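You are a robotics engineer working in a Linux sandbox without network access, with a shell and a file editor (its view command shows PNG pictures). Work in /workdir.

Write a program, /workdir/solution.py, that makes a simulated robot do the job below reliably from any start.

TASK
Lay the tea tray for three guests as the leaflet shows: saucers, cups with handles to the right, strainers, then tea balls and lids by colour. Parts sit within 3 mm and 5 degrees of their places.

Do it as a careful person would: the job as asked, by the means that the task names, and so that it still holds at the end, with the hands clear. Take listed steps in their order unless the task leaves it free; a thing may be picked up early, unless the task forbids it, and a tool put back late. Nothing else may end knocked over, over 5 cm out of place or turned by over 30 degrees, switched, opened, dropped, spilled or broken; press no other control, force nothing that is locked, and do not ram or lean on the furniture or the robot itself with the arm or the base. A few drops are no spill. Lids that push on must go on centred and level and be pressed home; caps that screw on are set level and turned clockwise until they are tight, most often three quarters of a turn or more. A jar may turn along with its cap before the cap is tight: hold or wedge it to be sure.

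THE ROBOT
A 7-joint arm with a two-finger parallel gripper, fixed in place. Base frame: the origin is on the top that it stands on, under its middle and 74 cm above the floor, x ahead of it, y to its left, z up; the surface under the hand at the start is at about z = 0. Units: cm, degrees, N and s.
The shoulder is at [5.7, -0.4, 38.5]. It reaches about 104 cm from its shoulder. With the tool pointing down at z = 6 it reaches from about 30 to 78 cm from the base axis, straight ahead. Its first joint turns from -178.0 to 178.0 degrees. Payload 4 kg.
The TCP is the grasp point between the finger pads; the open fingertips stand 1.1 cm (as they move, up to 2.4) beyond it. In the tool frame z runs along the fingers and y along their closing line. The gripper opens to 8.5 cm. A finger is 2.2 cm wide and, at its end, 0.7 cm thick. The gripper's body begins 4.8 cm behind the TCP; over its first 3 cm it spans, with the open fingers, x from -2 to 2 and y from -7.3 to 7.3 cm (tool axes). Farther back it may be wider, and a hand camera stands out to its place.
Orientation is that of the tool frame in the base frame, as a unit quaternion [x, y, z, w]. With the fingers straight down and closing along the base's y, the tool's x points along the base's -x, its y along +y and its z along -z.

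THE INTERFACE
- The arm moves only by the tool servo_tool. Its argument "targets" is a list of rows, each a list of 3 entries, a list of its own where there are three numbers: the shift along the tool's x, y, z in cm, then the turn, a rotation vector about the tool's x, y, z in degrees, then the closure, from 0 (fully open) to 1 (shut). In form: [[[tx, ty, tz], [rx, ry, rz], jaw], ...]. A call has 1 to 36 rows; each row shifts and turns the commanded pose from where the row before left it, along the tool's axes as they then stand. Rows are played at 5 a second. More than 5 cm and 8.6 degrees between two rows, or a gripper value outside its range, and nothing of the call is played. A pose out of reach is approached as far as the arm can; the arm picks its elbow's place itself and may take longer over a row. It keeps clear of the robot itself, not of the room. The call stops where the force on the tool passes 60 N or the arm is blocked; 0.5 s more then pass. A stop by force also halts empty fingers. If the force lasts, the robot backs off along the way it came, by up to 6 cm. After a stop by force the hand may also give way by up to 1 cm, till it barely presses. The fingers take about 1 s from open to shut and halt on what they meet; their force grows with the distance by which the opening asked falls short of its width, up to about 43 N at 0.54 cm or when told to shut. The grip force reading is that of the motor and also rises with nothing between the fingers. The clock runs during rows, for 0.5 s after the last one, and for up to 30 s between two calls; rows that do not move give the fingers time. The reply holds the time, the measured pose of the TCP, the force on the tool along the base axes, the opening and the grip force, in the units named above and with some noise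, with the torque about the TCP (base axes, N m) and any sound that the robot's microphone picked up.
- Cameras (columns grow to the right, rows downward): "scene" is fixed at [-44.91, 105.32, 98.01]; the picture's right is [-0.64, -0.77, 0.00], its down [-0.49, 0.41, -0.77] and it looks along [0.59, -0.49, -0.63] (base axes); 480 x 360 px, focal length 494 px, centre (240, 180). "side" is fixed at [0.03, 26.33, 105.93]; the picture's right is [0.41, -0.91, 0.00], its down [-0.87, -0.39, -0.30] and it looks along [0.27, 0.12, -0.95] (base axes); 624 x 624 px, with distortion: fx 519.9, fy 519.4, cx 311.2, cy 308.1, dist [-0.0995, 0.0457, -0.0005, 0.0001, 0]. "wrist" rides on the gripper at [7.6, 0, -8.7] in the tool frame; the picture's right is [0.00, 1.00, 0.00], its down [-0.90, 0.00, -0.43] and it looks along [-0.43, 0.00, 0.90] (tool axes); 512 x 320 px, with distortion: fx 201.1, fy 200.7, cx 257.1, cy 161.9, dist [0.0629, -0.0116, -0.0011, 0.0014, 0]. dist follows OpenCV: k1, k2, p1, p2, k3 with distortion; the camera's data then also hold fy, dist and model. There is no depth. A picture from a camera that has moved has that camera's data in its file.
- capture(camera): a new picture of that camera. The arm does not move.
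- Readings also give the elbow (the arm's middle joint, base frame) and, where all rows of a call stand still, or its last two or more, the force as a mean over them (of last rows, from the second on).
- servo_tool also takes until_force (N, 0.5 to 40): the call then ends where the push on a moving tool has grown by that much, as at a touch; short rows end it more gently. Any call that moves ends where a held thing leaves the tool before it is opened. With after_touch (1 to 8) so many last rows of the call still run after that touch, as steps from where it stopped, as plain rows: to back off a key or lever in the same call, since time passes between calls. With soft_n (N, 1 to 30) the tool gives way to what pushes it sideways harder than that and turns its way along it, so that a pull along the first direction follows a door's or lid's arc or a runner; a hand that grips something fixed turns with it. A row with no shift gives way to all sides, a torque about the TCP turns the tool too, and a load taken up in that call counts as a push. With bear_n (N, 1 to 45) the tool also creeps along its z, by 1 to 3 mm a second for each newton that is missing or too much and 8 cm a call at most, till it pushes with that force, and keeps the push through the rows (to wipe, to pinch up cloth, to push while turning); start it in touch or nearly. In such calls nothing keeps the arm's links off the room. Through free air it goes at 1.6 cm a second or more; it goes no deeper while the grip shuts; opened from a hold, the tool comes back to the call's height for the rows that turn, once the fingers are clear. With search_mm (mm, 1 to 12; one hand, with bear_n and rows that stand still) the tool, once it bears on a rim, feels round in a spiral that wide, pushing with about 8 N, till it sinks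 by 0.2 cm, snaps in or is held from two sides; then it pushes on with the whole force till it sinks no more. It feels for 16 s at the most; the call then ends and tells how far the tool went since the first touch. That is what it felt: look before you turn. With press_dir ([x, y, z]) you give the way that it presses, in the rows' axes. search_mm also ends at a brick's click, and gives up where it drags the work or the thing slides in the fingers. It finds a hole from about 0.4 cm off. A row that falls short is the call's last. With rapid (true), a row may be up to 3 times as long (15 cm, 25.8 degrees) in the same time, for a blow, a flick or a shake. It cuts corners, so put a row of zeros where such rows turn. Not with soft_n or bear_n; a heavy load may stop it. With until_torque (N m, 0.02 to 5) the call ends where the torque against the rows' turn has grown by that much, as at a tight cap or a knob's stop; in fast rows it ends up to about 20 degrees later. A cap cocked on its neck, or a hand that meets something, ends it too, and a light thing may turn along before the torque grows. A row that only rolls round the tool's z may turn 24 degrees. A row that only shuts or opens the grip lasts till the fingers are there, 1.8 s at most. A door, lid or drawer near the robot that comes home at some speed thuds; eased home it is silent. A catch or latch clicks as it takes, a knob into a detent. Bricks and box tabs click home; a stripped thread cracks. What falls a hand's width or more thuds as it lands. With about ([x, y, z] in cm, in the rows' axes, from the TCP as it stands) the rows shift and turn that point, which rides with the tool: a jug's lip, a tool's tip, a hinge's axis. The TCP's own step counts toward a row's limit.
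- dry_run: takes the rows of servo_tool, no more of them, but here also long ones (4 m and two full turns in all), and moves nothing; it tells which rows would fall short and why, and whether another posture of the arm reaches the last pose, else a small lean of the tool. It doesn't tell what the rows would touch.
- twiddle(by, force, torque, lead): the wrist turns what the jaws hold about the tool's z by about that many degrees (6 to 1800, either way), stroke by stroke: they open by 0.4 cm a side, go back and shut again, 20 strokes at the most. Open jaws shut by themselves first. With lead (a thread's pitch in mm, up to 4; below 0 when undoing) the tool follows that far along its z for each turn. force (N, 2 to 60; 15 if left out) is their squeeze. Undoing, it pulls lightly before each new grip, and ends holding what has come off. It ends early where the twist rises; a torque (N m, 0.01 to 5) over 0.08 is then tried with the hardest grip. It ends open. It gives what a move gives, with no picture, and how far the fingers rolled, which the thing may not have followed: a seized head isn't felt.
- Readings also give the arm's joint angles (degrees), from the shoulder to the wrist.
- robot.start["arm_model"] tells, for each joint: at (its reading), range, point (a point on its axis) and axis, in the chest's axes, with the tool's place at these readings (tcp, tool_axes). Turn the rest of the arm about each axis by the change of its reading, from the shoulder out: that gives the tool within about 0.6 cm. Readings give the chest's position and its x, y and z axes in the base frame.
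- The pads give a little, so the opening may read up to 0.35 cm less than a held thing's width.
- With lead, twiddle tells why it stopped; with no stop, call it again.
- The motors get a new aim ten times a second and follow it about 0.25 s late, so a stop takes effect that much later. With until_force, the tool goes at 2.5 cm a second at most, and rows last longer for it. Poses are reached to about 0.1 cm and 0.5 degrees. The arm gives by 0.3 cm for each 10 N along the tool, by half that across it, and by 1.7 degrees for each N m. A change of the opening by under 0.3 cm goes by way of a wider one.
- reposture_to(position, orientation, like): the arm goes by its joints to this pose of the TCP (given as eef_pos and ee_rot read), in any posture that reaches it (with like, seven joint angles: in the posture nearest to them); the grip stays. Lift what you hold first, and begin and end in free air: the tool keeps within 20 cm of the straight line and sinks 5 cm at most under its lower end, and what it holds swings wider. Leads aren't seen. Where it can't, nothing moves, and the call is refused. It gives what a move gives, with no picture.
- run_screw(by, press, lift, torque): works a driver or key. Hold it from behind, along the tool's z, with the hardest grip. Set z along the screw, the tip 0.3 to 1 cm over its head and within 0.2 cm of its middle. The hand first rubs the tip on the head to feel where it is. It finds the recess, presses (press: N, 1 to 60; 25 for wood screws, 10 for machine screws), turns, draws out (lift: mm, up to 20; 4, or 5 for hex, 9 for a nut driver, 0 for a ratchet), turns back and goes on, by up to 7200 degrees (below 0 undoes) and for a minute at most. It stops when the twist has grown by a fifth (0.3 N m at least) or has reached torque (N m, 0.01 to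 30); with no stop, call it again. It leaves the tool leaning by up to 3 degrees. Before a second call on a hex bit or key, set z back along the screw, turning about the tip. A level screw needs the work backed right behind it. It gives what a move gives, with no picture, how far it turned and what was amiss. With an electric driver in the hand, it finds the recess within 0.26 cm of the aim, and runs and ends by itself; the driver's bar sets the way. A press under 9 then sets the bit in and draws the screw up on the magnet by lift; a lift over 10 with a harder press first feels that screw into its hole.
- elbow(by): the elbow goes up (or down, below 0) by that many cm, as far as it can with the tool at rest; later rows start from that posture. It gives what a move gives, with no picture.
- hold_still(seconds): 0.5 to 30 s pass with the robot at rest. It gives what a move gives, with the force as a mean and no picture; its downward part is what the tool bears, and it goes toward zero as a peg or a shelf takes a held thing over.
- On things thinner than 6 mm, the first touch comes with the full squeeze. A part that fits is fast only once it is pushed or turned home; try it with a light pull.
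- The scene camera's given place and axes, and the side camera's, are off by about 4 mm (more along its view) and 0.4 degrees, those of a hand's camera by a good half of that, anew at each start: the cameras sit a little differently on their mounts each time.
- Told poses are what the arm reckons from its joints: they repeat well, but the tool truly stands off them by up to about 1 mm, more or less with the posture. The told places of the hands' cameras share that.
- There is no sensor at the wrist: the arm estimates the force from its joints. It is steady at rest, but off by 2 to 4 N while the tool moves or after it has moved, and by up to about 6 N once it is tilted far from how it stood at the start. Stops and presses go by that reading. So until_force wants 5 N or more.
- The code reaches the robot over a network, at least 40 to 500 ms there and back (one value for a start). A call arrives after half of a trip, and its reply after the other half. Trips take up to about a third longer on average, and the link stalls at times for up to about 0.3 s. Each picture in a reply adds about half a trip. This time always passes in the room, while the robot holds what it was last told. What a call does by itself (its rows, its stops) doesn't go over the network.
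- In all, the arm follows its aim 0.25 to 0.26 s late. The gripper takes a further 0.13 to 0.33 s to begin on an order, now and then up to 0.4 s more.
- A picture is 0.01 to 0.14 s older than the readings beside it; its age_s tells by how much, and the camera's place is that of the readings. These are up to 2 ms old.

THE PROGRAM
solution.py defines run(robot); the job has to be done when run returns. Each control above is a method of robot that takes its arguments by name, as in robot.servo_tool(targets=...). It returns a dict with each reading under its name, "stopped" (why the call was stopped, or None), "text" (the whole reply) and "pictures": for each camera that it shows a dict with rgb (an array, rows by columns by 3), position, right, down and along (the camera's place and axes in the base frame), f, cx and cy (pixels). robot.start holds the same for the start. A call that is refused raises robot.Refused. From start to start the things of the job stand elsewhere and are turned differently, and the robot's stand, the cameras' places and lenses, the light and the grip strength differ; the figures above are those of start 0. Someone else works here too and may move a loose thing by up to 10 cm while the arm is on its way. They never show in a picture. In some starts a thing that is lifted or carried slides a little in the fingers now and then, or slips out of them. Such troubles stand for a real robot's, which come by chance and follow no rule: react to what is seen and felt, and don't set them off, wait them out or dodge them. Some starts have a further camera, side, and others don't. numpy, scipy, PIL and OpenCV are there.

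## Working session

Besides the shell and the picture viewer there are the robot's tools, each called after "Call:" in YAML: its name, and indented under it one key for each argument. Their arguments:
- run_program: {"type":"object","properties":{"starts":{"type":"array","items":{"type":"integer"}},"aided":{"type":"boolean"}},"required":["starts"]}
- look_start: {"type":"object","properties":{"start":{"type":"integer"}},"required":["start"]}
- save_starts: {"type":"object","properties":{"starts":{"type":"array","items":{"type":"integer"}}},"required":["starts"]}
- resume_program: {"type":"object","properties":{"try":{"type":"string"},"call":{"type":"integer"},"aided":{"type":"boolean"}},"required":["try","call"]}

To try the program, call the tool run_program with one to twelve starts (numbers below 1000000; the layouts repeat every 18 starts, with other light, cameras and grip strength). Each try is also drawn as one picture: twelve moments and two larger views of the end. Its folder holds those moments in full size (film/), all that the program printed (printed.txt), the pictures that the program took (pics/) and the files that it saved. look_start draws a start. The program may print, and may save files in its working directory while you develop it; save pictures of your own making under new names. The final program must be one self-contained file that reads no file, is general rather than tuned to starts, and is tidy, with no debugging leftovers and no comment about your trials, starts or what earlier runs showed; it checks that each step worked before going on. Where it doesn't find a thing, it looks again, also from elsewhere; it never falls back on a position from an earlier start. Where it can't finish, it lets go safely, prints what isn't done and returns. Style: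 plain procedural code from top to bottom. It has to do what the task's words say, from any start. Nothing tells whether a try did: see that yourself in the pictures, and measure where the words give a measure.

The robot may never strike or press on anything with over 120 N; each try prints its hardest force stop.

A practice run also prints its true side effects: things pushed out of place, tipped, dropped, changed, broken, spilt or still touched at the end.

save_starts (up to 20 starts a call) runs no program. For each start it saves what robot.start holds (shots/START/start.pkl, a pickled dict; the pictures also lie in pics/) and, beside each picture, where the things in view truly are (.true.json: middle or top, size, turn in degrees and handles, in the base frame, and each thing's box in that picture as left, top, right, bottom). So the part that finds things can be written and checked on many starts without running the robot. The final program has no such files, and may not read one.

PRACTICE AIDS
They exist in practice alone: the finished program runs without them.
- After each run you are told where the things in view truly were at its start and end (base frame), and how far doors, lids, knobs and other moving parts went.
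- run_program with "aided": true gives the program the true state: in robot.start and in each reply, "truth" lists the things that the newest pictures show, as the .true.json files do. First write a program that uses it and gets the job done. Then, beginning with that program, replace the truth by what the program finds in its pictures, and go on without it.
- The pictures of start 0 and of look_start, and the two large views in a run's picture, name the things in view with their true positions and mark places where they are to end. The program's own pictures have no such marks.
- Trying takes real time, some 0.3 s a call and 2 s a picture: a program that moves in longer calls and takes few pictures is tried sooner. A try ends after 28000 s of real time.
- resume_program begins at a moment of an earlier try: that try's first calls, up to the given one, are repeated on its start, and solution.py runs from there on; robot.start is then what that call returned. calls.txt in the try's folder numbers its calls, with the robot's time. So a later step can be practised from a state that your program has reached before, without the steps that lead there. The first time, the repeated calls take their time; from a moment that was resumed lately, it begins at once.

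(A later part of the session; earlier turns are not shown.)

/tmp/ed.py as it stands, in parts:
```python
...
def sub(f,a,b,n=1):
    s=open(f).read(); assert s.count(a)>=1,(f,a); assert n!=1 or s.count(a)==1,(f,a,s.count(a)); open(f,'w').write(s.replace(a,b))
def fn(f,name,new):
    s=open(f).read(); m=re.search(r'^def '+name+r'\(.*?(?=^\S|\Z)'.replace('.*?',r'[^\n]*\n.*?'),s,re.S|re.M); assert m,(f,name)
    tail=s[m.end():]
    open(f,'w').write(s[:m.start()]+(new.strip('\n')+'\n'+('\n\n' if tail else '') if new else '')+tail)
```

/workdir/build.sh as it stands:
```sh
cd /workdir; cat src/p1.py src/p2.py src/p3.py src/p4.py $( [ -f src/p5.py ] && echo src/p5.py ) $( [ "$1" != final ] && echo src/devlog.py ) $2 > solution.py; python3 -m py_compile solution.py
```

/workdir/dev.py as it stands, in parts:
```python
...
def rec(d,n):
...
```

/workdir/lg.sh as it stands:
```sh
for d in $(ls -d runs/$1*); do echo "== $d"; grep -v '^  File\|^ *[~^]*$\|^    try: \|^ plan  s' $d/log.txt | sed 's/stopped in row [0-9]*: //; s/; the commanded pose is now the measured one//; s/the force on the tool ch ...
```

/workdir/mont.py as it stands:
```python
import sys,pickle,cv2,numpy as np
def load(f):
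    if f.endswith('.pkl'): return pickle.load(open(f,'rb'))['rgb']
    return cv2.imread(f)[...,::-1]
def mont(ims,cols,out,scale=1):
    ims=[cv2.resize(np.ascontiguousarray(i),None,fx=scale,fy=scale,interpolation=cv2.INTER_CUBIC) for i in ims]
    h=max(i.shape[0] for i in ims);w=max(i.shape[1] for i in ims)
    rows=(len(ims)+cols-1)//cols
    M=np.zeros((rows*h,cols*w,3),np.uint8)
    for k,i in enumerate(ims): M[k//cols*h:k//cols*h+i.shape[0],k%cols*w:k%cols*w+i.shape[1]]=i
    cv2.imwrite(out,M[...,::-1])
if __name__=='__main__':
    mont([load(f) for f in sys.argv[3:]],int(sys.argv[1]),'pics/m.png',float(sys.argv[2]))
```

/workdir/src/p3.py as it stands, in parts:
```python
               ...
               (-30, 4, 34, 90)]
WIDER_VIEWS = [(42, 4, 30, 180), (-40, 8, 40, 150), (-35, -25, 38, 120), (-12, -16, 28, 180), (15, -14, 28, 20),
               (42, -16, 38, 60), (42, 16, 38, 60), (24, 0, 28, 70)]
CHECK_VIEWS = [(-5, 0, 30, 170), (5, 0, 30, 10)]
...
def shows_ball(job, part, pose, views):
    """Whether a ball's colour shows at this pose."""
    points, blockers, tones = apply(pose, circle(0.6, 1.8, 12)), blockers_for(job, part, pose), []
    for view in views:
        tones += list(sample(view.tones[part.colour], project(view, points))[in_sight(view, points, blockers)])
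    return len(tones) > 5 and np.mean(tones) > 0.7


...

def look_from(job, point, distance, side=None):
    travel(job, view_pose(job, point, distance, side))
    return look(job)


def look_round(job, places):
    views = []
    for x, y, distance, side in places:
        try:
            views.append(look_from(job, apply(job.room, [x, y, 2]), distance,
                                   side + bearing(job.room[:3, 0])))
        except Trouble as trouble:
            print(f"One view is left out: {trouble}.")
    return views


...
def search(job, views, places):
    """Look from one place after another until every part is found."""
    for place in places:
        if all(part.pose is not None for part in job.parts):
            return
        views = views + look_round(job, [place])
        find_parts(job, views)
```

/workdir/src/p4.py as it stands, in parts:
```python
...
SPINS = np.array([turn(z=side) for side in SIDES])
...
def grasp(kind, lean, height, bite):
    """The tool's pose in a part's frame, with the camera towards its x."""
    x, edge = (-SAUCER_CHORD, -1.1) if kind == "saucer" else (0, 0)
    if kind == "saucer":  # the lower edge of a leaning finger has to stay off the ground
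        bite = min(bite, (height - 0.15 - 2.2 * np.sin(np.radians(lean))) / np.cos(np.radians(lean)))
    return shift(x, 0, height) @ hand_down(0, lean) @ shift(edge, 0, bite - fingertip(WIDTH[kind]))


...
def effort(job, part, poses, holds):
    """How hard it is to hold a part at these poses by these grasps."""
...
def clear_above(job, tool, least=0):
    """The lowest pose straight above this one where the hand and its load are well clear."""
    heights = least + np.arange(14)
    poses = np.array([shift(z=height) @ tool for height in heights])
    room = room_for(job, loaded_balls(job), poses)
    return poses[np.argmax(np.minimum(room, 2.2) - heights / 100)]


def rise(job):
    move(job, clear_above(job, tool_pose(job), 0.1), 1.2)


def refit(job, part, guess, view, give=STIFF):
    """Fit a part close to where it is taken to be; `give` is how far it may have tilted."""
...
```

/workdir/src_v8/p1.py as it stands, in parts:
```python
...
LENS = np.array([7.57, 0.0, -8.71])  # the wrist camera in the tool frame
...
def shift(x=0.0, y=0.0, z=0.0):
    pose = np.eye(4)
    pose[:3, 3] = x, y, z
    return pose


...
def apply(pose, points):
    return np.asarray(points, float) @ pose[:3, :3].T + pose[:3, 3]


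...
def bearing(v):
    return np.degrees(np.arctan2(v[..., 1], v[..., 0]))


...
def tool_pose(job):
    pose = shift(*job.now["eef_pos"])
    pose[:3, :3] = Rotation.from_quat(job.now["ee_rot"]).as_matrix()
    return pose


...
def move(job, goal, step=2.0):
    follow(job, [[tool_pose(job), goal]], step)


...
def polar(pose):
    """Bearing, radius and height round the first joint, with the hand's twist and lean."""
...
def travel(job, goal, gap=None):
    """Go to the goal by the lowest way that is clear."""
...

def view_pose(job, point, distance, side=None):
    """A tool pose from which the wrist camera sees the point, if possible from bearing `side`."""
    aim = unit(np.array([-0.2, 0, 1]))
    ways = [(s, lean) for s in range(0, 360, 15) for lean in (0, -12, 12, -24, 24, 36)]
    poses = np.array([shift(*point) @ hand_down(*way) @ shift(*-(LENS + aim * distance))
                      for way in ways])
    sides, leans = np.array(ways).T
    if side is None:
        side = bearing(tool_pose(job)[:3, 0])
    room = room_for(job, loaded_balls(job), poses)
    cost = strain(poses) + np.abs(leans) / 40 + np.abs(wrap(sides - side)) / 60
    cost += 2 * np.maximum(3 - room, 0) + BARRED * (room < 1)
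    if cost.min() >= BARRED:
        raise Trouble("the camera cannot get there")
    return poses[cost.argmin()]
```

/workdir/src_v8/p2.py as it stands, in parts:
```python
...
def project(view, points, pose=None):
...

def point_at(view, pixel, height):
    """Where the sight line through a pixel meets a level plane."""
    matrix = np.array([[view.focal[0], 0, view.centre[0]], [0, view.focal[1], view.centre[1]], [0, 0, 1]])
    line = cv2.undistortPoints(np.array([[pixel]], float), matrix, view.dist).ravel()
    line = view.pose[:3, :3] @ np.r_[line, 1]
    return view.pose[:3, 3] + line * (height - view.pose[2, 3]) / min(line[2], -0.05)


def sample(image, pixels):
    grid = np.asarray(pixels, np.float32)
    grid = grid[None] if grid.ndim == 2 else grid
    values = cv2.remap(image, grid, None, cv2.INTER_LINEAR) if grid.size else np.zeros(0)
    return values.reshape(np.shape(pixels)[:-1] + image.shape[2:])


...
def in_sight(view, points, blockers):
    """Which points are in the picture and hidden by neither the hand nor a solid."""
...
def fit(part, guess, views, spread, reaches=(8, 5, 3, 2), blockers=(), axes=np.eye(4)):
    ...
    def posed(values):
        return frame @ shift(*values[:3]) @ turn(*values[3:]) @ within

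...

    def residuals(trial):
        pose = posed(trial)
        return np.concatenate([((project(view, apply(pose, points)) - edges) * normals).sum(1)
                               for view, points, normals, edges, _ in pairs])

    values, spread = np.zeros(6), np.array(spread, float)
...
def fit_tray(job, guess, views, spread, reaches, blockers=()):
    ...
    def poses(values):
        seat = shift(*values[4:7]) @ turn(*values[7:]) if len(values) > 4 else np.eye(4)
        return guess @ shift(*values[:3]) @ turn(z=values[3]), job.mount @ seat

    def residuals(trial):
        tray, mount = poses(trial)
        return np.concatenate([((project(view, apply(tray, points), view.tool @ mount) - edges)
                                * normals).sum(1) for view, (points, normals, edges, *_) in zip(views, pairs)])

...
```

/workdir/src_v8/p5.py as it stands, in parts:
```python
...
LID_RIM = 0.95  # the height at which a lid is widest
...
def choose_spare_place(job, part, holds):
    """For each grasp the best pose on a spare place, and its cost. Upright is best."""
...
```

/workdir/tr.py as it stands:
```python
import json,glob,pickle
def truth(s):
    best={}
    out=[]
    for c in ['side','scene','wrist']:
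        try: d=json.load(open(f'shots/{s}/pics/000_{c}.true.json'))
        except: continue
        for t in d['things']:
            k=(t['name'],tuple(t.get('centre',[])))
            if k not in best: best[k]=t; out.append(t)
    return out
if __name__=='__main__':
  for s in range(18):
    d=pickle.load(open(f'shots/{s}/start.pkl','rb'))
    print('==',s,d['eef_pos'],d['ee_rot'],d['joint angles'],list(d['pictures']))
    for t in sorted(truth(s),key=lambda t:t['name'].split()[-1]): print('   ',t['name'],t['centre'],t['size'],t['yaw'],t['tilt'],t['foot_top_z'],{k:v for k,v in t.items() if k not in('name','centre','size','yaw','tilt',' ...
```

```bash
cd /workdir && grep -A3 "HOVER  saucer .*polar \[70. 67" runs/04[4-9]*/log.txt runs/05*/log.txt | grep -v refit | cut -c1-200 | sed 's/log.txt//' | head -70; grep -n "left the tool" -B3 -A1 runs/055_start438/calls.txt | cut -c1-250
```

```text
runs/044_start104/:HOVER  saucer [29.3 65.1  0.9] polar [70. 67.  3.  2.  0. -0.] t 133.5 [-47  11 -15 118   4  63   1]
runs/044_start104/-!! travel: there is no clear way for the hand  [-47  11 -15 118   4  63   1]
runs/044_start104/-  found [] v14
runs/044_start104/-  review lost [] v14 
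--
runs/044_start104/:HOVER  saucer [29.3 65.1  0.9] polar [70. 67.  3.  2.  0. -0.] t 159.9 [-72  15 -39 134  17  35  81]
runs/044_start104/-  held v16 0.99 0.99 0.99 d [ 0.01  0.01 -0.01] [-0. -0. -0.] err [0.04 0.03 0.09] tilt 0.1/0 gap 8.49 24.7
runs/044_start104/-  held v17 0.97 0.98 0.98 d [0.   0.01 0.  ] [-0. -0.  0.] err [0.02 0.08 0.11] tilt 0.5/0 gap 8.49 24.1
--
runs/044_start105/:HOVER  saucer [29.2 65.   0.9] polar [70. 67.  3.  2.  0. -0.] t 43.5 [ 73  54  11  50   2  72 -67]
runs/044_start105/-  held v9 0.99 0.99 0.99 d [0.   0.02 0.03] [ 0. -0.  0.] err [-0.03 -0.02  0.17] tilt 0.3/0 gap 8.47 21.0
runs/044_start105/-  held v10 0.98 0.99 0.98 d [-0.  0.  0.] [ 0. -0.  0.] err [-0.02 -0.01  0.09] tilt 0.3/0 gap 8.47 20.9
--
runs/044_start106/:HOVER  saucer [29.2 65.   0.9] polar [70. 67.  3.  2.  0. -0.] t 38.8 [ 72  53  10  50   4  72 -68]
runs/044_start106/-  held v9 0.94 0.99 0.99 d [0.06 0.03 0.01] [0. 0. 0.] err [-0.   -0.11  0.07] tilt 0.9/1 gap 8.47 13.1
runs/044_start106/-  held v10 0.99 0.99 0.99 d [-0.    0.    0.01] [-0.  0.  0.] err [-0.04 -0.04  0.11] tilt 0.2/0 gap 8.47 13.4
--
runs/045_start114/:HOVER  saucer [29.2 65.   0.9] polar [70. 67.  3.  2.  0. -0.] t 42.6 [ -92  -67 -105   47  -55   86  -42]
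runs/045_start114/-  held v9 0.84 0.98 0.99 d [0.09 0.01 0.  ] [ 0. -0.  0.] err [-0.01  0.01  0.12] tilt 0.2/0 gap 8.49 17.1
runs/045_start114/-  held v10 0.99 0.99 0.99 d [-0.  0.  0.] [0. 0. 0.] err [-0.07 -0.1   0.07] tilt 0.4/0 gap 8.49 17.4
--
runs/049_start114/:HOVER  saucer [29.2 65.   0.9] polar [70. 67.  3.  2.  0. -0.] t 57.2 [ 73  54  11  49   2  72 -67]
runs/049_start114/-  held v9 0.85 0.99 0.99 d [ 0.09  0.03 -0.01] [ 0. -0.  0.] err [-0.   -0.07  0.16] tilt 0.3/0 gap 8.43 15.9
runs/049_start114/-  held v10 0.98 0.98 0.98 d [-0.    0.    0.01] [0. 0. 0.] err [-0.11 -0.08  0.08] tilt 0.1/0 gap 8.43 16.0
--
runs/049_start212/:HOVER  saucer [29.2 65.   0.9] polar [70. 67.  3.  2.  0. -0.] t 66.1 [-35  25 -18 114  11  42 100]
runs/049_start212/-  held v10 0.98 0.98 0.99 d [0.   0.06 0.03] [ 0. -0.  0.] err [-0.01  0.    0.05] tilt 0.6/1 gap 8.47 15.3
runs/049_start212/-!! travel: stopped in row 9: the held thing left the tool; the commanded pose is now the measured one stopped in row 9: the held thing left the tool; the commanded pose is no
--
runs/049_start213/:HOVER  saucer [29.3 65.   0.9] polar [70. 67.  3.  2.  0. -0.] t 41.1 [ 74  54  13  50   1  72 -67]
runs/049_start213/-  held v9 0.97 0.98 0.99 d [-0.01  0.02  0.02] [0. 0. 0.] err [0.   0.   0.11] tilt 0.5/1 gap 8.48 17.4
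runs/049_start213/-  held v10 0.96 0.97 0.97 d [-0.01  0.    0.01] [-0. -0.  0.] err [0.05 0.02 0.07] tilt 0.3/0 gap 8.48 16.9
--
runs/050_start410/:HOVER  saucer [29.3 65.   0.9] polar [70. 67.  3.  2.  0. -0.] t 57.5 [-36  26 -20 113  13  44  98]
runs/050_start410/-  held v10 0.90 0.99 0.99 d [ 0.08  0.06 -0.  ] [ 0. -0.  0.] err [-0.03  0.01  0.1 ] tilt 0.4/0 gap 8.44 15.1
runs/050_start410/-  held v11 0.99 0.99 0.99 d [-0.  0.  0.] [ 0. -0. -0.] err [-0.03 -0.04  0.11] tilt 0.1/0 gap 8.44 14.4
--
runs/050_start411/:HOVER  saucer [29.3 65.   0.9] polar [70. 67.  3.  2.  0. -0.] t 39.4 [ 72  53   9  51   4  72 -68]
runs/050_start411/-  held v9 0.98 0.98 0.99 d [ 0.01  0.03 -0.  ] [ 0. -0.  0.] err [ 0.04 -0.01  0.1 ] tilt 0.4/0 gap 8.45 25.0
runs/050_start411/-  held v10 0.97 0.97 0.98 d [0. 0. 0.] [ 0. -0. -0.] err [0.05 0.04 0.17] tilt 0.2/0 gap 8.45 24.8
--
runs/051_start420/:HOVER  saucer [29.4 65.   0.9] polar [70. 67.  3.  2.  0. -0.] t 39.1 [ 74  53  14  51   1  71 -66]
runs/051_start420/-  held v9 0.99 d [ 0.08  0.06 -0.02] [ 0. -0.  0.] err [ 0.09 -0.06  0.08] tilt 0.2/0 gap 8.46 20.3
runs/051_start420/-  held v10 0.98 d [-0.  0.  0.] [ 0. -0. -0.] err [ 0.04 -0.06  0.06] tilt 0.1/0 gap 8.46 20.2
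--
runs/055_start438/:HOVER  saucer [29.3 65.1  0.9] polar [70. 67.  3.  2.  0. -0.] t 39.4 [ 68  53  -1  51  12  72 -72]
runs/055_start438/-  held v9 0.99 d [-0.05  0.01  0.  ] [ 0. -0.  0.] err [-0.09 -0.05  0.14] tilt 0.6/0 gap 8.48 12.6
runs/055_start438/-!! travel: stopped in row 13: the held thing left the tool; the commanded pose is now the measured one stopped in row 13: the held thing left the tool; the commanded pose is 
```

```bash
cd /workdir && grep -n "point_at" *.py src/*.py | grep -v "^solution" | head -5; python3 - <<'E'
exec(open('/tmp/ed.py').read())
import re
s=open('src/p2.py').read()
m=re.search(r'^def point_at.*?(?=^def )',s,re.S|re.M)
open('src/devlog.py','a').write('\n'+m.group(0))
fn('src/p2.py','point_at','')
sub('src/p1.py','def view_pose(job, point, distance, side=None):','def view_pose(job, point, away, side=None):')
sub('src/p1.py','''shift(*-(LENS + aim * distance))
                      for way in ways])''','''shift(*-(LENS + aim * away)) for way in ways])''')
sub('src/p3.py','''def look_from(job, point, distance, side=None):
    travel(job, view_pose(job, point, distance, side))''','''def look_from(job, point, away, side=None):
    travel(job, view_pose(job, point, away, side))''')
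sub('src/p3.py','''    views = []
    for x, y, distance, side in places:
        try:
            views.append(look_from(job, apply(job.room, [x, y, 2]), distance,
                                   side + bearing(job.room[:3, 0])))''','''    """Views from those of these places that the camera can get to."""
    views = []
    for x, y, away, side in places:
        try:
            views.append(look_from(job, apply(job.room, [x, y, 2]), away, side + bearing(job.room[:3, 0])))''')
sub('src/p4.py','def rise(job):\n    move(job, clear_above(job, tool_pose(job), 0.1), 1.2)\n\n\n','')
sub('src/p4.py','    rise(job)\n','    move(job, clear_above(job, tool_pose(job), 0.1), 1.2)\n')
sub('src/p2.py','''        return np.concatenate([((project(view, apply(tray, points), view.tool @ mount) - edges)
                                * normals).sum(1) for view, (points, normals, edges, *_) in zip(views, pairs)])''','''        return np.concatenate([
            ((project(view, apply(tray, points), view.tool @ mount) - edges) * normals).sum(1)
            for view, (points, normals, edges, *_) in zip(views, pairs)])''')
sub('src/p2.py','def residuals(trial):\n        pose = posed(trial)','def residuals(tried):\n        pose = posed(tried)')
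sub('src/p2.py','def residuals(trial):\n        tray, mount = poses(trial)','def residuals(tried):\n        tray, mount = poses(tried)')
sub('src/p3.py','''(-12, -16, 28, 180), (15, -14, 28, 20),
               (42, -16''','''(-12, -16, 28, 180),
               (15, -14, 28, 20), (42, -16''')
sub('src/p3.py','''        tones += list(sample(view.tones[part.colour], project(view, points))[in_sight(view, points, blockers)])''','''        tone = sample(view.tones[part.colour], project(view, points))
        tones += list(tone[in_sight(view, points, blockers)])''')
E
grep -n "rise(" src/*.py; sh build.sh final; awk 'length>110{print FILENAME": "FNR}' solution.py; sh build.sh dev /tmp/x_stress.py; rm -rf runs/00* runs/01* runs/02*
```

```text
src/p2.py:91:def point_at(view, pixel, height):
```

Call:
run_program:
  starts: [420,432,427,443,444,445]
  aided: true

```text
start 420: the program ran to its end; ended at 919 s after 474 calls; force stops 0; side effects: none; picture: runs/056_start420/film.png
truly, at the start (base frame, cm): bamboo tea tray middle [37.8, 30.0, 2.4], turned -90.0 degrees; saucer middle [41.8, 65.0, 1.9], turned -90.0 degrees; yellow tea cup middle [33.9, -5.9, 4.5], turned -106.0 degrees; tea strainer middle [32.3, 7.5, 3.2], turned -90.0 degrees; yellow tea ball middle [12.0, 43.7, 1.3], turned -91.0 degrees; yellow cup lid middle [12.8, 28.1, 1.7], turned -148.0 degrees; saucer middle [29.3, 65.0, 1.9], turned -90.0 degrees; red tea cup middle [42.3, 6.2, 4.5], turned -90.0 degrees; tea strainer middle [22.3, 9.0, 3.2], turned -90.0 degrees; red tea ball middle [15.9, 57.9, 2.2], turned -163.0 degrees; red cup lid middle [26.6, 20.3, 2.6], turned -145.0 degrees; saucer middle [40.3, 53.5, 1.9], turned -90.0 degrees; green tea cup middle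 [53.6, -1.1, 3.6], turned -115.0 degrees; tea strainer middle [20.7, 0.6, 3.2], turned -179.0 degrees; green tea ball middle [28.3, 53.5, 2.4], turned -90.0 degrees; green cup lid middle [26.5, 35.5, 2.6], turned -105.0 degrees
truly, at the end (base frame, cm): bamboo tea tray middle [38.0, 30.0, 2.4], turned -90.0 degrees; saucer middle [37.8, 19.6, 2.5], turned -157.0 degrees; yellow tea cup middle [37.8, 39.1, 5.9], turned -91.0 degrees; tea strainer middle [37.9, 40.4, 8.1], turned -54.0 degrees; yellow tea ball middle [37.8, 40.5, 7.6], turned -122.0 degrees; yellow cup lid middle [37.8, 40.4, 11.4], turned -142.0 degrees; saucer middle [37.8, 40.4, 2.5], turned 11.0 degrees; red tea cup middle [37.8, 28.7, 5.9], turned -90.0 degrees; tea strainer middle [37.8, 30.0, 8.1], turned -78.0 degrees; red tea ball middle [37.8, 30.0, 7.6], turned 161.0 degrees; red cup lid middle [37.9, 30.0, 11.4], turned -147.0 degrees; saucer middle [37.8, 30.0, 2.5], turned -158.0 degrees; green tea cup middle [37.9, 18.3, 5.9], turned -90.0 degrees; tea strainer middle [37.8, 19.6, 8.1], turned -135.0 degrees; green tea ball middle [37.8, 19.6, 7.6], turned -126.0 degrees; green cup lid middle [37.8, 19.6, 11.4], turned -132.0 degrees
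Looking again: dropped.
Looking again: dropped.
Looking again: dropped.
Looking again: dropped.
Looking again: dropped.
The tray is laid.

start 432: the program ran to its end; ended at 833 s after 443 calls; force stops 0; side effects: none; picture: runs/056_start432/film.png
truly, at the start (base frame, cm): bamboo tea tray middle [37.8, 40.0, 2.4], turned -90.0 degrees; saucer middle [41.8, 75.0, 1.9], turned -90.0 degrees; yellow tea cup middle [31.2, 2.2, 4.5], turned -109.0 degrees; tea strainer middle [29.7, 17.8, 3.2], turned -173.0 degrees; yellow tea ball middle [17.1, 61.4, 2.2], turned -47.0 degrees; yellow cup lid middle [13.5, 39.0, 1.8], turned -24.0 degrees; saucer middle [29.3, 75.0, 1.9], turned -90.0 degrees; red tea cup middle [42.3, 16.2, 4.5], turned -90.0 degrees; tea strainer middle [22.3, 19.0, 3.2], turned -90.0 degrees; red tea ball middle [22.4, 63.3, 2.2], turned 118.0 degrees; red cup lid middle [26.3, 27.2, 2.6], turned -88.0 degrees; saucer middle [40.3, 63.5, 1.9], turned -90.0 degrees; green tea cup middle [55.8, 11.8, 3.6], turned 30.0 degrees; tea strainer middle [21.3, 9.5, 3.2], turned -90.0 degrees; green tea ball middle [29.5, 67.6, 2.2], turned -74.0 degrees; green cup lid middle [22.8, 50.0, 2.6], turned -90.0 degrees
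truly, at the end (base frame, cm): bamboo tea tray middle [37.8, 40.0, 2.4], turned -90.0 degrees; saucer middle [37.7, 29.6, 2.5], turned -155.0 degrees; yellow tea cup middle [37.7, 49.2, 5.9], turned -89.0 degrees; tea strainer middle [37.7, 50.4, 8.1], turned -130.0 degrees; yellow tea ball middle [37.7, 50.5, 7.6], turned -71.0 degrees; yellow cup lid middle [37.7, 50.4, 11.4], turned -50.0 degrees; saucer middle [37.6, 40.1, 2.5], turned -160.0 degrees; red tea cup middle [37.7, 38.8, 5.9], turned -90.0 degrees; tea strainer middle [37.7, 40.0, 8.1], turned 146.0 degrees; red tea ball middle [38.2, 40.8, 7.6], turned -174.0 degrees; red cup lid middle [37.7, 40.1, 11.4], turned -88.0 degrees; saucer middle [37.6, 50.5, 2.5], turned -154.0 degrees; green tea cup middle [37.8, 28.3, 5.9], turned -90.0 degrees; tea strainer middle [37.7, 29.7, 8.1], turned -44.0 degrees; green tea ball middle [37.7, 29.7, 7.6], turned -102.0 degrees; green cup lid middle [37.7, 29.7, 11.4], turned -119.0 degrees
Looking again: dropped.
Looking again: dropped.
Looking again: dropped.
Looking again: dropped.
Looking again: dropped.
Looking again: dropped.
The tray is laid.

start 427: the program ran to its end; ended at 810 s after 404 calls; force stops 0; side effects: none; picture: runs/056_start427/film.png
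truly, at the start (base frame, cm): bamboo tea tray middle [37.8, 40.0, 2.4], turned -90.0 degrees; saucer middle [41.8, 75.0, 1.9], turned -90.0 degrees; yellow tea cup middle [31.3, 5.2, 4.5], turned -90.0 degrees; tea strainer middle [29.8, 16.8, 3.2], turned 84.0 degrees; yellow tea ball middle [22.7, 61.7, 2.2], turned -56.0 degrees; yellow cup lid middle [25.8, 38.4, 2.6], turned 55.0 degrees; saucer middle [29.3, 75.0, 1.9], turned -90.0 degrees; red tea cup middle [42.1, 17.9, 4.5], turned -173.0 degrees; tea strainer middle [22.3, 19.0, 3.2], turned -90.0 degrees; red tea ball middle [16.1, 65.4, 2.2], turned 148.0 degrees; red cup lid middle [8.0, 38.2, 1.7], turned -68.0 degrees; saucer middle [40.3, 63.5, 1.9], turned -90.0 degrees; green tea cup middle [42.3, 5.2, 4.5], turned -90.0 degrees; tea strainer middle [22.8, 4.5, 3.2], turned 86.0 degrees; green tea ball middle [31.1, 64.9, 2.2], turned -79.0 degrees; green cup lid middle [23.2, 51.4, 2.6], turned 147.0 degrees
truly, at the end (base frame, cm): bamboo tea tray middle [38.0, 40.0, 2.4], turned -89.0 degrees; saucer middle [37.8, 29.6, 2.5], turned -157.0 degrees; yellow tea cup middle [37.7, 49.1, 5.9], turned -90.0 degrees; tea strainer middle [37.7, 50.3, 8.1], turned 133.0 degrees; yellow tea ball middle [37.7, 50.3, 7.6], turned -75.0 degrees; yellow cup lid middle [37.7, 50.4, 11.4], turned 27.0 degrees; saucer middle [37.8, 40.0, 2.5], turned -162.0 degrees; red tea cup middle [37.8, 38.7, 5.9], turned -89.0 degrees; tea strainer middle [37.8, 40.0, 8.1], turned -29.0 degrees; red tea ball middle [37.9, 40.2, 7.6], turned 120.0 degrees; red cup lid middle [37.7, 40.0, 11.4], turned -106.0 degrees; saucer middle [37.7, 50.4, 2.5], turned -153.0 degrees; green tea cup middle [37.9, 28.3, 5.9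], turned -89.0 degrees; tea strainer middle [37.9, 29.6, 8.1], turned 128.0 degrees; green tea ball middle [38.0, 29.5, 7.6], turned -103.0 degrees; green cup lid middle [37.9, 29.5, 11.4], turned 119.0 degrees
Looking again: dropped.
Looking again: the grip on the strainer has not held.
Looking again: dropped.
Looking again: dropped.
The tray is laid.

start 443: the program ran to its end; ended at 845 s after 423 calls; force stops 0; side effects: none; picture: runs/056_start443/film.png
truly, at the start (base frame, cm): bamboo tea tray middle [37.8, 40.0, 2.4], turned -90.0 degrees; saucer middle [41.8, 75.0, 1.9], turned -90.0 degrees; yellow tea cup middle [31.3, 5.2, 4.5], turned -90.0 degrees; tea strainer middle [32.3, 17.5, 3.2], turned -90.0 degrees; yellow tea ball middle [21.8, 61.4, 2.2], turned 71.0 degrees; yellow cup lid middle [22.8, 40.0, 2.6], turned -90.0 degrees; saucer middle [29.3, 75.0, 1.9], turned -90.0 degrees; red tea cup middle [42.3, 16.2, 4.5], turned -90.0 degrees; tea strainer middle [23.2, 20.7, 3.2], turned -60.0 degrees; red tea ball middle [11.6, 68.3, 1.3], turned 98.0 degrees; red cup lid middle [19.0, 31.6, 2.6], turned 57.0 degrees; saucer middle [40.3, 63.5, 1.9], turned -90.0 degrees; green tea cup middle [42.4, -0.4, 4.5], turned -52.0 degrees; tea strainer middle [22.5, 6.3, 3.2], turned -168.0 degrees; green tea ball middle [30.0, 67.4, 2.2], turned -8.0 degrees; green cup lid middle [26.3, 49.2, 2.6], turned -20.0 degrees
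truly, at the end (base frame, cm): bamboo tea tray middle [37.8, 40.0, 2.4], turned -90.0 degrees; saucer middle [37.7, 29.6, 2.5], turned -156.0 degrees; yellow tea cup middle [37.6, 49.2, 5.9], turned -90.0 degrees; tea strainer middle [37.6, 50.4, 8.1], turned -70.0 degrees; yellow tea ball middle [37.6, 50.2, 7.6], turned 51.0 degrees; yellow cup lid middle [37.6, 50.4, 11.4], turned -102.0 degrees; saucer middle [37.6, 40.0, 2.5], turned -161.0 degrees; red tea cup middle [37.6, 38.7, 5.9], turned -90.0 degrees; tea strainer middle [37.6, 40.0, 8.1], turned -60.0 degrees; red tea ball middle [37.5, 40.0, 7.6], turned 28.0 degrees; red cup lid middle [37.7, 40.0, 11.4], turned 40.0 degrees; saucer middle [37.6, 50.4, 2.5], turned -158.0 degrees; green tea cup middle [37.7, 28.3, 5.9], turned -89.0 degrees; tea strainer middle [37.6, 29.6, 8.1], turned -101.0 degrees; green tea ball middle [37.7, 29.5, 7.6], turned -36.0 degrees; green cup lid middle [37.6, 29.6, 11.4], turned -44.0 degrees
Looking again: dropped.
Looking again: dropped.
Looking again: dropped.
Looking again: dropped.
Looking again: dropped.
The tray is laid.

start 444: the program ran to its end; ended at 796 s after 426 calls; force stops 0; side effects: none; picture: runs/056_start444/film.png
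truly, at the start (base frame, cm): bamboo tea tray middle [37.8, 35.0, 2.4], turned -90.0 degrees; saucer middle [41.8, 70.0, 1.9], turned -90.0 degrees; yellow tea cup middle [32.1, -7.4, 4.3], turned 60.0 degrees; tea strainer middle [32.3, 12.5, 3.2], turned -90.0 degrees; yellow tea ball middle [21.3, 54.0, 2.4], turned -90.0 degrees; yellow cup lid middle [20.3, 34.1, 2.6], turned -40.0 degrees; saucer middle [29.3, 70.0, 1.9], turned -90.0 degrees; red tea cup middle [42.3, 11.2, 4.5], turned -90.0 degrees; tea strainer middle [23.7, 15.3, 3.2], turned 17.0 degrees; red tea ball middle [16.1, 57.1, 2.2], turned -113.0 degrees; red cup lid middle [19.6, 24.4, 2.6], turned 76.0 degrees; saucer middle [40.3, 58.5, 1.9], turned -90.0 degrees; green tea cup middle [46.6, -3.2, 4.5], turned 37.0 degrees; tea strainer middle [24.6, 6.9, 3.2], turned 0.0 degrees; green tea ball middle [26.3, 56.6, 2.2], turned -28.0 degrees; green cup lid middle [21.5, 46.2, 2.6], turned 140.0 degrees
truly, at the end (base frame, cm): bamboo tea tray middle [37.9, 35.0, 2.4], turned -90.0 degrees; saucer middle [37.7, 24.6, 2.5], turned -157.0 degrees; yellow tea cup middle [37.7, 44.1, 5.9], turned -90.0 degrees; tea strainer middle [37.7, 45.4, 8.1], turned -58.0 degrees; yellow tea ball middle [37.7, 45.4, 7.6], turned -110.0 degrees; yellow cup lid middle [37.7, 45.4, 11.4], turned -55.0 degrees; saucer middle [37.7, 35.0, 2.5], turned -160.0 degrees; red tea cup middle [37.8, 33.7, 5.9], turned -89.0 degrees; tea strainer middle [37.8, 34.9, 8.1], turned -100.0 degrees; red tea ball middle [37.7, 35.0, 7.6], turned -145.0 degrees; red cup lid middle [37.7, 35.0, 11.4], turned 64.0 degrees; saucer middle [37.6, 45.5, 2.5], turned -154.0 degrees; green tea cup middle [37.7, 23.3, 5.9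], turned -90.0 degrees; tea strainer middle [37.6, 24.6, 8.1], turned 16.0 degrees; green tea ball middle [37.8, 24.5, 7.6], turned -21.0 degrees; green cup lid middle [37.6, 24.5, 11.4], turned 104.0 degrees
Looking again: dropped.
Looking again: dropped.
Looking again: dropped.
The tray is laid.

start 445: the program ran to its end; ended at 1369 s after 598 calls; force stops 0; side effects: none; picture: runs/056_start445/film.png
truly, at the start (base frame, cm): bamboo tea tray middle [37.8, 40.0, 2.4], turned -90.0 degrees; saucer middle [41.8, 75.0, 1.9], turned -90.0 degrees; yellow tea cup middle [31.3, 5.2, 4.5], turned -90.0 degrees; tea strainer middle [29.8, 16.8, 3.2], turned 84.0 degrees; yellow tea ball middle [22.7, 61.7, 2.2], turned -56.0 degrees; yellow cup lid middle [25.8, 38.4, 2.6], turned 55.0 degrees; saucer middle [29.3, 75.0, 1.9], turned -90.0 degrees; red tea cup middle [42.1, 17.9, 4.5], turned -173.0 degrees; tea strainer middle [22.3, 19.0, 3.2], turned -90.0 degrees; red tea ball middle [16.1, 65.4, 2.2], turned 148.0 degrees; red cup lid middle [8.0, 38.2, 1.7], turned -68.0 degrees; saucer middle [40.3, 63.5, 1.9], turned -90.0 degrees; green tea cup middle [42.3, 5.2, 4.5], turned -90.0 degrees; tea strainer middle [22.8, 4.5, 3.2], turned 86.0 degrees; green tea ball middle [31.1, 64.9, 2.2], turned -79.0 degrees; green cup lid middle [23.2, 51.4, 2.6], turned 147.0 degrees
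truly, at the end (base frame, cm): bamboo tea tray middle [37.9, 40.0, 2.4], turned -90.0 degrees; saucer middle [37.6, 29.6, 2.5], turned -151.0 degrees; yellow tea cup middle [37.7, 49.2, 5.9], turned -89.0 degrees; tea strainer middle [37.6, 50.5, 8.1], turned 137.0 degrees; yellow tea ball middle [37.6, 50.5, 7.6], turned -75.0 degrees; yellow cup lid middle [32.5, 44.3, 3.3], turned -146.0 degrees; saucer middle [37.7, 40.1, 2.5], turned -160.0 degrees; red tea cup middle [37.6, 38.9, 5.9], turned -90.0 degrees; tea strainer middle [37.6, 40.1, 8.1], turned 174.0 degrees; red tea ball middle [37.6, 40.1, 7.6], turned 120.0 degrees; red cup lid middle [37.7, 40.1, 11.4], turned -106.0 degrees; saucer middle [37.6, 50.5, 2.5], turned -157.0 degrees; green tea cup middle [37.8, 28.4, 5.9], turned -89.0 degrees; tea strainer middle [37.6, 29.7, 8.1], turned 83.0 degrees; green tea ball middle [37.6, 29.7, 7.6], turned -102.0 degrees; green cup lid middle [37.6, 29.6, 11.4], turned -164.0 degrees
Looking again: dropped.
Looking again: dropped.
Looking again: the hand cannot get at the yellow lid.
Looking again: the hand cannot get at the yellow lid.
Looking again: the hand cannot get at the yellow lid.
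Looking again: no lid is to be seen.
Looking again: no lid is to be seen.
Looking again: no lid is to be seen.
Looking again: dropped.
Not done: lid for the yellow guest.
```

```bash
cd /workdir; python3 res.py 056; sh lg.sh 056_start445 | grep -A60 "DROP yellow lid" | cut -c1-210 | head -50; grep -h "seated.*ball" runs/05[056]*/log.txt | python3 -c "
import sys,re,numpy as np
e=[list(map(float,re.search(r'err \[([^]]*)\]',l).group(1).split())) for l in sys.stdin if 'err' in l]
e=np.array(e); r=np.hypot(e[:,0],e[:,1]); print(len(r),np.percentile(r,[50,90,97,100]))"
```

```text
056_start420 sa 0.02 0.02 0.02 | cu 0.05(-1) 0.05(+0) 0.09(+0) | st 0.08 0.02 0.02 | ba 0.10 0.02 0.02 | li 0.02 0.08 0.02 | laid 15 t 918.5 cpu 56 !! 5
056_start427 sa 0.06 0.02 0.20 | cu 0.08(-1) 0.06(+0) 0.13(+0) | st 0.11 0.02 0.10 | ba 0.11 0.22 0.10 | li 0.06 0.12 0.14 | laid 15 t 810.3 cpu 42 !! 5
056_start432 sa 0.10 0.10 0.08 | cu 0.08(+1) 0.09(+0) 0.19(+0) | st 0.08 0.08 0.13 | ba 0.13 0.99 0.13 | li 0.08 0.13 0.13 | laid 15 t 833.0 cpu 52 !! 6
056_start443 sa 0.02 0.02 0.08 | cu 0.05(+0) 0.05(+0) 0.08(+1) | st 0.02 0.02 0.02 | ba 0.20 0.12 0.13 | li 0.02 0.08 0.02 | laid 15 t 845.1 cpu 42 !! 6
056_start444 sa 0.16 0.02 0.02 | cu 0.05(+0) 0.08(+1) 0.05(+0) | st 0.02 0.13 0.12 | ba 0.02 0.02 0.13 | li 0.02 0.02 0.16 | laid 15 t 796.4 cpu 47 !! 4
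056_start445 sa 0.16 0.10 0.12 | cu 0.07(+1) 0.19(+0) 0.08(+1) | st 0.16 0.16 0.16 | ba 0.16 0.16 0.16 | li - 0.10 0.12 | laid 14 t 1369.0 cpu 299 !! 16
!! DROP yellow lid [37.5 50.6 16.2] room [-10.6 0.2 16.2]
 follow v92 s0.86/1.52 [37.6 40.05] -89.95 [0. 0.]
 found [] v92
 review lost ['yellow lid'] v92 
 found [] v92
 found [] v93
 found [] v94
 found [] v95
 found [] v96
 found [('yellow lid', [30.9, 44.3, 4.0], 'err [-0.09 0.03 -0.01] tilt 113.4/115')] v97
 follow v99 s0.95/1.52 [37.6 40.06] -89.94 [-0. 0.01]
 review lost [] v99 li0.64/1.7
 found [] v99
ASIDE yellow lid
!! set_aside: the hand cannot get at the yellow lid [ 62 34 19 97 -13 52 -98]
 follow v101 s0.86/1.28 [37.6 40.06] -89.94 [0. 0.]
 found [] v101
 review lost ['yellow lid'] v101 
 found [] v101
 found [] v102
 found [] v103
 found [] v104
 found [] v105
 found [] v106
 found [('yellow lid', [30.8, 44.4, 4.0], 'err [-0.08 0.09 0.09] tilt 110.6/115')] v107
 follow v109 s0.96/1.52 [37.6 40.04] -89.98 [ 0.01 -0.02]
 review lost [] v109 li0.68/1.7
 found [] v109
ASIDE yellow lid
!! set_aside: the hand cannot get at the yellow lid [ 61 34 17 96 -11 52 -100]
 follow v111 s0.86/1.28 [37.6 40.04] -89.98 [0. 0.]
 found [] v111
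 review lost ['yellow lid'] v111 
 found [] v111
 found [('yellow lid', [30.8, 44.5, 4.0], 'err [-0.11 0.12 0.08] tilt 110.1/115')] v112
 follow v114 s0.93/1.53 [37.6 40.06] -89.91 [-0. 0.02]
 review lost [] v114 
 found [] v114
ASIDE yellow lid
!! set_aside: the hand cannot get at the yellow lid [ 61 34 16 97 -12 51 -99]
 follow v116 s0.87/1.31 [37.6 40.06] -89.91 [0. 0.]
 found [] v116
 review lost ['yellow lid'] v116 
 found [] v116
 found [] v117
 found [] v118
 found [] v119
 found [] v120
 found [] v121
 found [] v122
68 [0.06889636 0.15471448 0.25107841 0.67178866]
```

View /workdir/runs/056_start445/film.png

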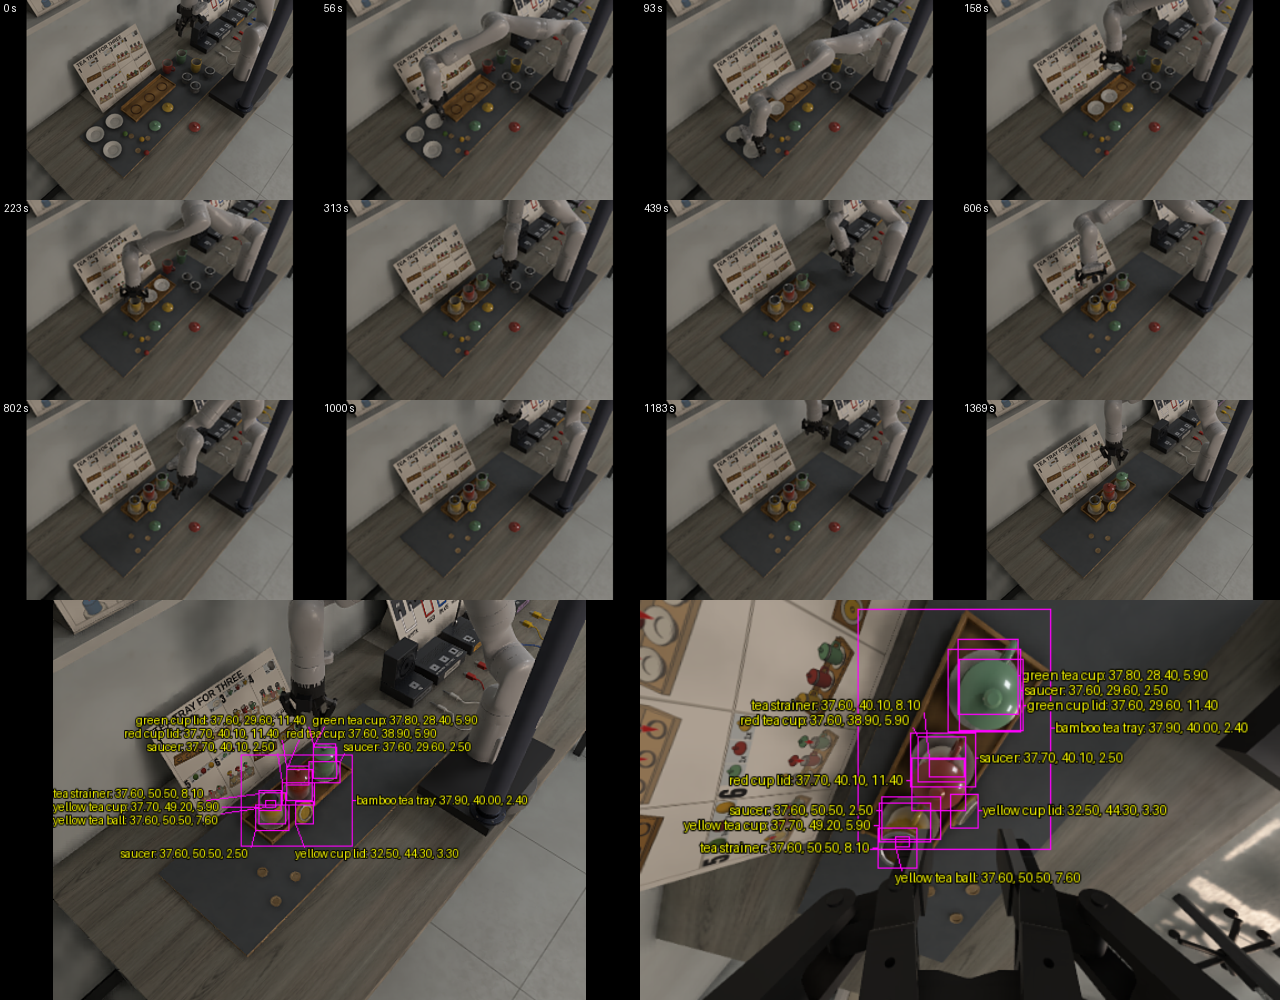

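```bash
cd /workdir && cat dev.py | cut -c1-220 | head -50
```

```text
import pickle,glob,sys,time,json
exec(''.join(open(f'src/{n}.py').read() for n in ('p1','p2','p3','p4','p5') if glob.glob(f'src/{n}.py')))
from mont import mont
from tr import truth
np.set_printoptions(precision=2,suppress=True,linewidth=170)
def seat(job,p,mount=np.eye(4)):
    job.told_mount=inverse(p['tool'])@camera_pose(p);job.told_mount[:3,3]=LENS
    job.camera_offset=np.array(p['position'])-apply(p['tool'],LENS);job.mount=job.told_mount@mount
def load_views(d,s):
    ps=pickle.load(open(d+'/views.pkl','rb'));g=grey_of(ps);vs=[]
    t=[t for t in truth(s%18) if 'tray' in t['name']][0]
    room=shift(*t['centre'][:2])@turn(z=t['yaw'])
    job=SimpleNamespace(held=None,parts=[],room=room,leaflet=shift(y=12)@turn(x=-29),tray=room@shift(z=0.9),grey=g);seat(job,ps[0])
    for p in ps:
        vs.append(wrist_view(job,p,8.5))
    return job,vs
def crop(view,pts3,size=300,pad=1.25,centre=None,gain=1.4,extra=None):
    uv=project(view,pts3);lo,hi=uv.min(0),uv.max(0);c=(lo+hi)/2;k=size/((hi-lo).max()*pad+6)
    im=cv2.warpAffine(view.rgb,np.array([[k,0,size/2-k*c[0]],[0,k,size/2-k*c[1]]]),(size,size),flags=cv2.INTER_CUBIC)
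    im=np.clip(im*gain,0,255).astype(np.uint8)
    ok=sample(view.free,uv)>0.99
    for p,o in zip(uv,ok): cv2.circle(im,tuple(((p-c)*k+size/2).round().astype(int).tolist()),1,(0,255,255) if o else (255,0,255),-1)
    return im
def show(view,kind,pose,size=300):
    return crop(view,apply(pose,outline(view,kind,pose)[0]),size)
def true_parts(things):
    out=[]
    for t in things:
        n=t['name'];k=n.split()[-1]
        if k not in RADIUS: continue
        c=n.split()[0] if n.split()[0] in COLOURS else None
        pose=shift(*t['centre'])@turn(z=t['yaw'] if k=='cup' else 0)@shift(-1.25 if k=='cup' else 0,0,-HEIGHT[k]/2)
        out.append(SimpleNamespace(kind=k,colour=c,pose=pose,place=None,tilt=t['tilt'] if k!='ball' else 0,t=t))
    return out
def calib(job,vs):
    r=fit_tray(job,job.tray,vs,[2,2,.03,3,.3,.3,.4,.4,.4,.4],(6,4,3,2,2));job.tray=r.pose;job.mount=r.mount
    for v in vs:v.pose=v.tool@job.mount
def new_parts():
    return [SimpleNamespace(kind=k,colour=c if k not in('saucer','strainer') else None,pose=None,place=None,refuted=[],failed=[]) for k in ('cup','lid','saucer','strainer','ball') for c in COLOURS]
def compare(job,T,vs,brief=False):
    for p in job.parts:
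        if p.pose is None: print('  ',p.kind,p.colour,'MISSING');continue
        c=apply(p.pose,[1.25*(p.kind=='cup'),0,HEIGHT[p.kind]/2])
        q=min([q for q in T if q.kind==p.kind and q.colour==p.colour],key=lambda q:flat_gap(q.t['centre'],c))
        r=fit(p,p.pose,vs,[STIFF]*6,(2,),blockers_for(job,p,p.pose));e=c-q.t['centre']
        dy=round(wrap(bearing(p.pose[:3,0])-q.t['yaw'])) if p.kind=='cup' else 0
        if not brief or np.abs(e).max()>.3 or q.tilt>0 or tilt_of(p.pose)>1 or abs(dy)>3 or r.score<.7 or r.seen<1.2:
            print('  ',p.kind,p.colour,e,'tilt',round(tilt_of(p.pose)),q.tilt,'yaw',dy,'score',round(r.score,2),'seen',round(r.seen,1))
def rec(d,n):
    p=pickle.load(open(f'{d}/v{n:03d}.pkl','rb'))
```

```bash
cd /workdir && sed -n 50,70p dev.py | cut -c1-260; cat > /tmp/t1.py <<'E'
exec(open('dev.py').read())
r=rec('runs/056_start445',99); job=r[0]
part=[p for p in job.parts if p.kind=='lid' and p.colour=='yellow'][0]
print(part.pose)
for lean in (45,57,70,80,90,100,112,125,-125,-90):
  for bite in (0.9,0.4):
    g=SPINS@grasp('cup',lean,LID_RIM,bite)
    c=effort(job,part,part.pose,g); h=g[c.argmin()]
    print(lean,bite,round(c.min(),2),polar(part.pose@h).round(),choose_spare_place(job,part,h[None])[1])
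E
python3 /tmp/t1.py
```

```text
    p=pickle.load(open(f'{d}/v{n:03d}.pkl','rb'))
    job=SimpleNamespace(mount=p['mount'],grey=p['grey'],tray=p['tray'],room=p['room'],grip=p['grip'],held=None,laid={},leaflet=p.get('leaflet',shift(y=12)@turn(x=-29)),now={'finger_gap':p['gap']})
    job.parts=[SimpleNamespace(kind=k,colour=c,pose=q,failed=[],refuted=[]) for k,c,q,h in p['parts']]
    for x,q in zip(job.parts,p.get('places',[None]*15)): x.place=q
    for x,(k,c,q,h) in zip(job.parts,p['parts']):
        if h: job.held=x;x.pose=p['tool']@job.grip
    if 'told_mount' in p: job.told_mount,job.camera_offset=p['told_mount'],p['camera_offset']
    else: seat(job,p,p['mount']);job.camera_offset=job.camera_offset*0
    v=wrist_view(job,p,p['gap'])
    if job.held: job.held.pose=v.tool@job.grip
    return job,v
def overlay(job,v,k=2,gain=1.3):
    im=cv2.resize(np.clip(v.picture['rgb']*gain,0,255).astype(np.uint8),None,fx=k,fy=k,interpolation=cv2.INTER_CUBIC)
    def dots(w,col,bl=()):
        ok=in_sight(v,w,bl)
        for q in project(v,w)[ok]: cv2.circle(im,tuple(((q+.5)*k-.5).round().astype(int).tolist()),0 if k<2 else 1,col,-1)
    for p in job.parts:
        if p.pose is not None and apply(inverse(v.pose),middle(p.kind,p.pose))[2]>3: dots(apply(p.pose,outline(v,p.kind,p.pose)[0]),(0,255,255),blockers_for(job,p,p.pose))
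    if job.tray is not None:
        for x in RING_X: dots(apply(job.tray,circle(RING_RADIUS,RING_HEIGHT,30)+[x,0,0]),(255,0,255))
    return im
[[-0.4   0.03  0.92 30.85]
 [ 0.07  1.   -0.   44.34]
 [-0.92  0.06 -0.4   3.96]
 [ 0.    0.    0.    1.  ]]
45 0.9 50.0 [ 59.  51.   3. -36.  99. -26.] [5.12]
45 0.4 50.01 [ 58.  51.   3. -37.  97. -23.] [5.09]
57 0.9 50.02 [ 59.  51.   4. -53.  77. -23.] [5.16]
57 0.4 50.02 [ 58.  51.   4. -52.  79. -25.] [5.13]
70 0.9 50.05 [ 59.  51.   4. -60.  45.   8.] [5.17]
70 0.4 50.05 [ 59.  51.   5. -59.  47.   5.] [5.15]
80 0.9 50.07 [ 59.  52.   4. -60.  29.  17.] [5.17]
80 0.4 50.07 [ 59.  52.   5. -59.  29.  17.] [5.15]
90 0.9 50.07 [ 60.  52.   4. -57.  14.  22.] [5.18]
90 0.4 50.07 [ 59.  52.   5. -57.  14.  22.] [5.15]
100 0.9 50.06 [ 60.  52.   4. -53.  -2.  27.] [5.17]
100 0.4 50.06 [ 60.  52.   5. -53.  -2.  27.] [5.15]
112 0.9 1.72 [ 60.  51.   5. -60.   1.   1.] [50.06]
112 0.4 1.21 [ 60.  51.   5. -60.   1.   1.] [50.07]
125 0.9 1.95 [ 60.  51.   5. -60. -10.  -6.] [50.09]
125 0.4 1.25 [ 60.  51.   5. -62.  -9.  -9.] [50.1]
-125 0.9 2.35 [ 60.  51.   5. 120. -10.  -6.] [50.08]
-125 0.4 1.6 [ 60.  51.   5. 118.  -9.  -9.] [50.07]
-90 0.9 50.49 [ 60.  52.   4. 124.  11.  26.] [5.41]
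-90 0.4 50.49 [ 60.  52.   5. 124.  11.  26.] [5.34]
```

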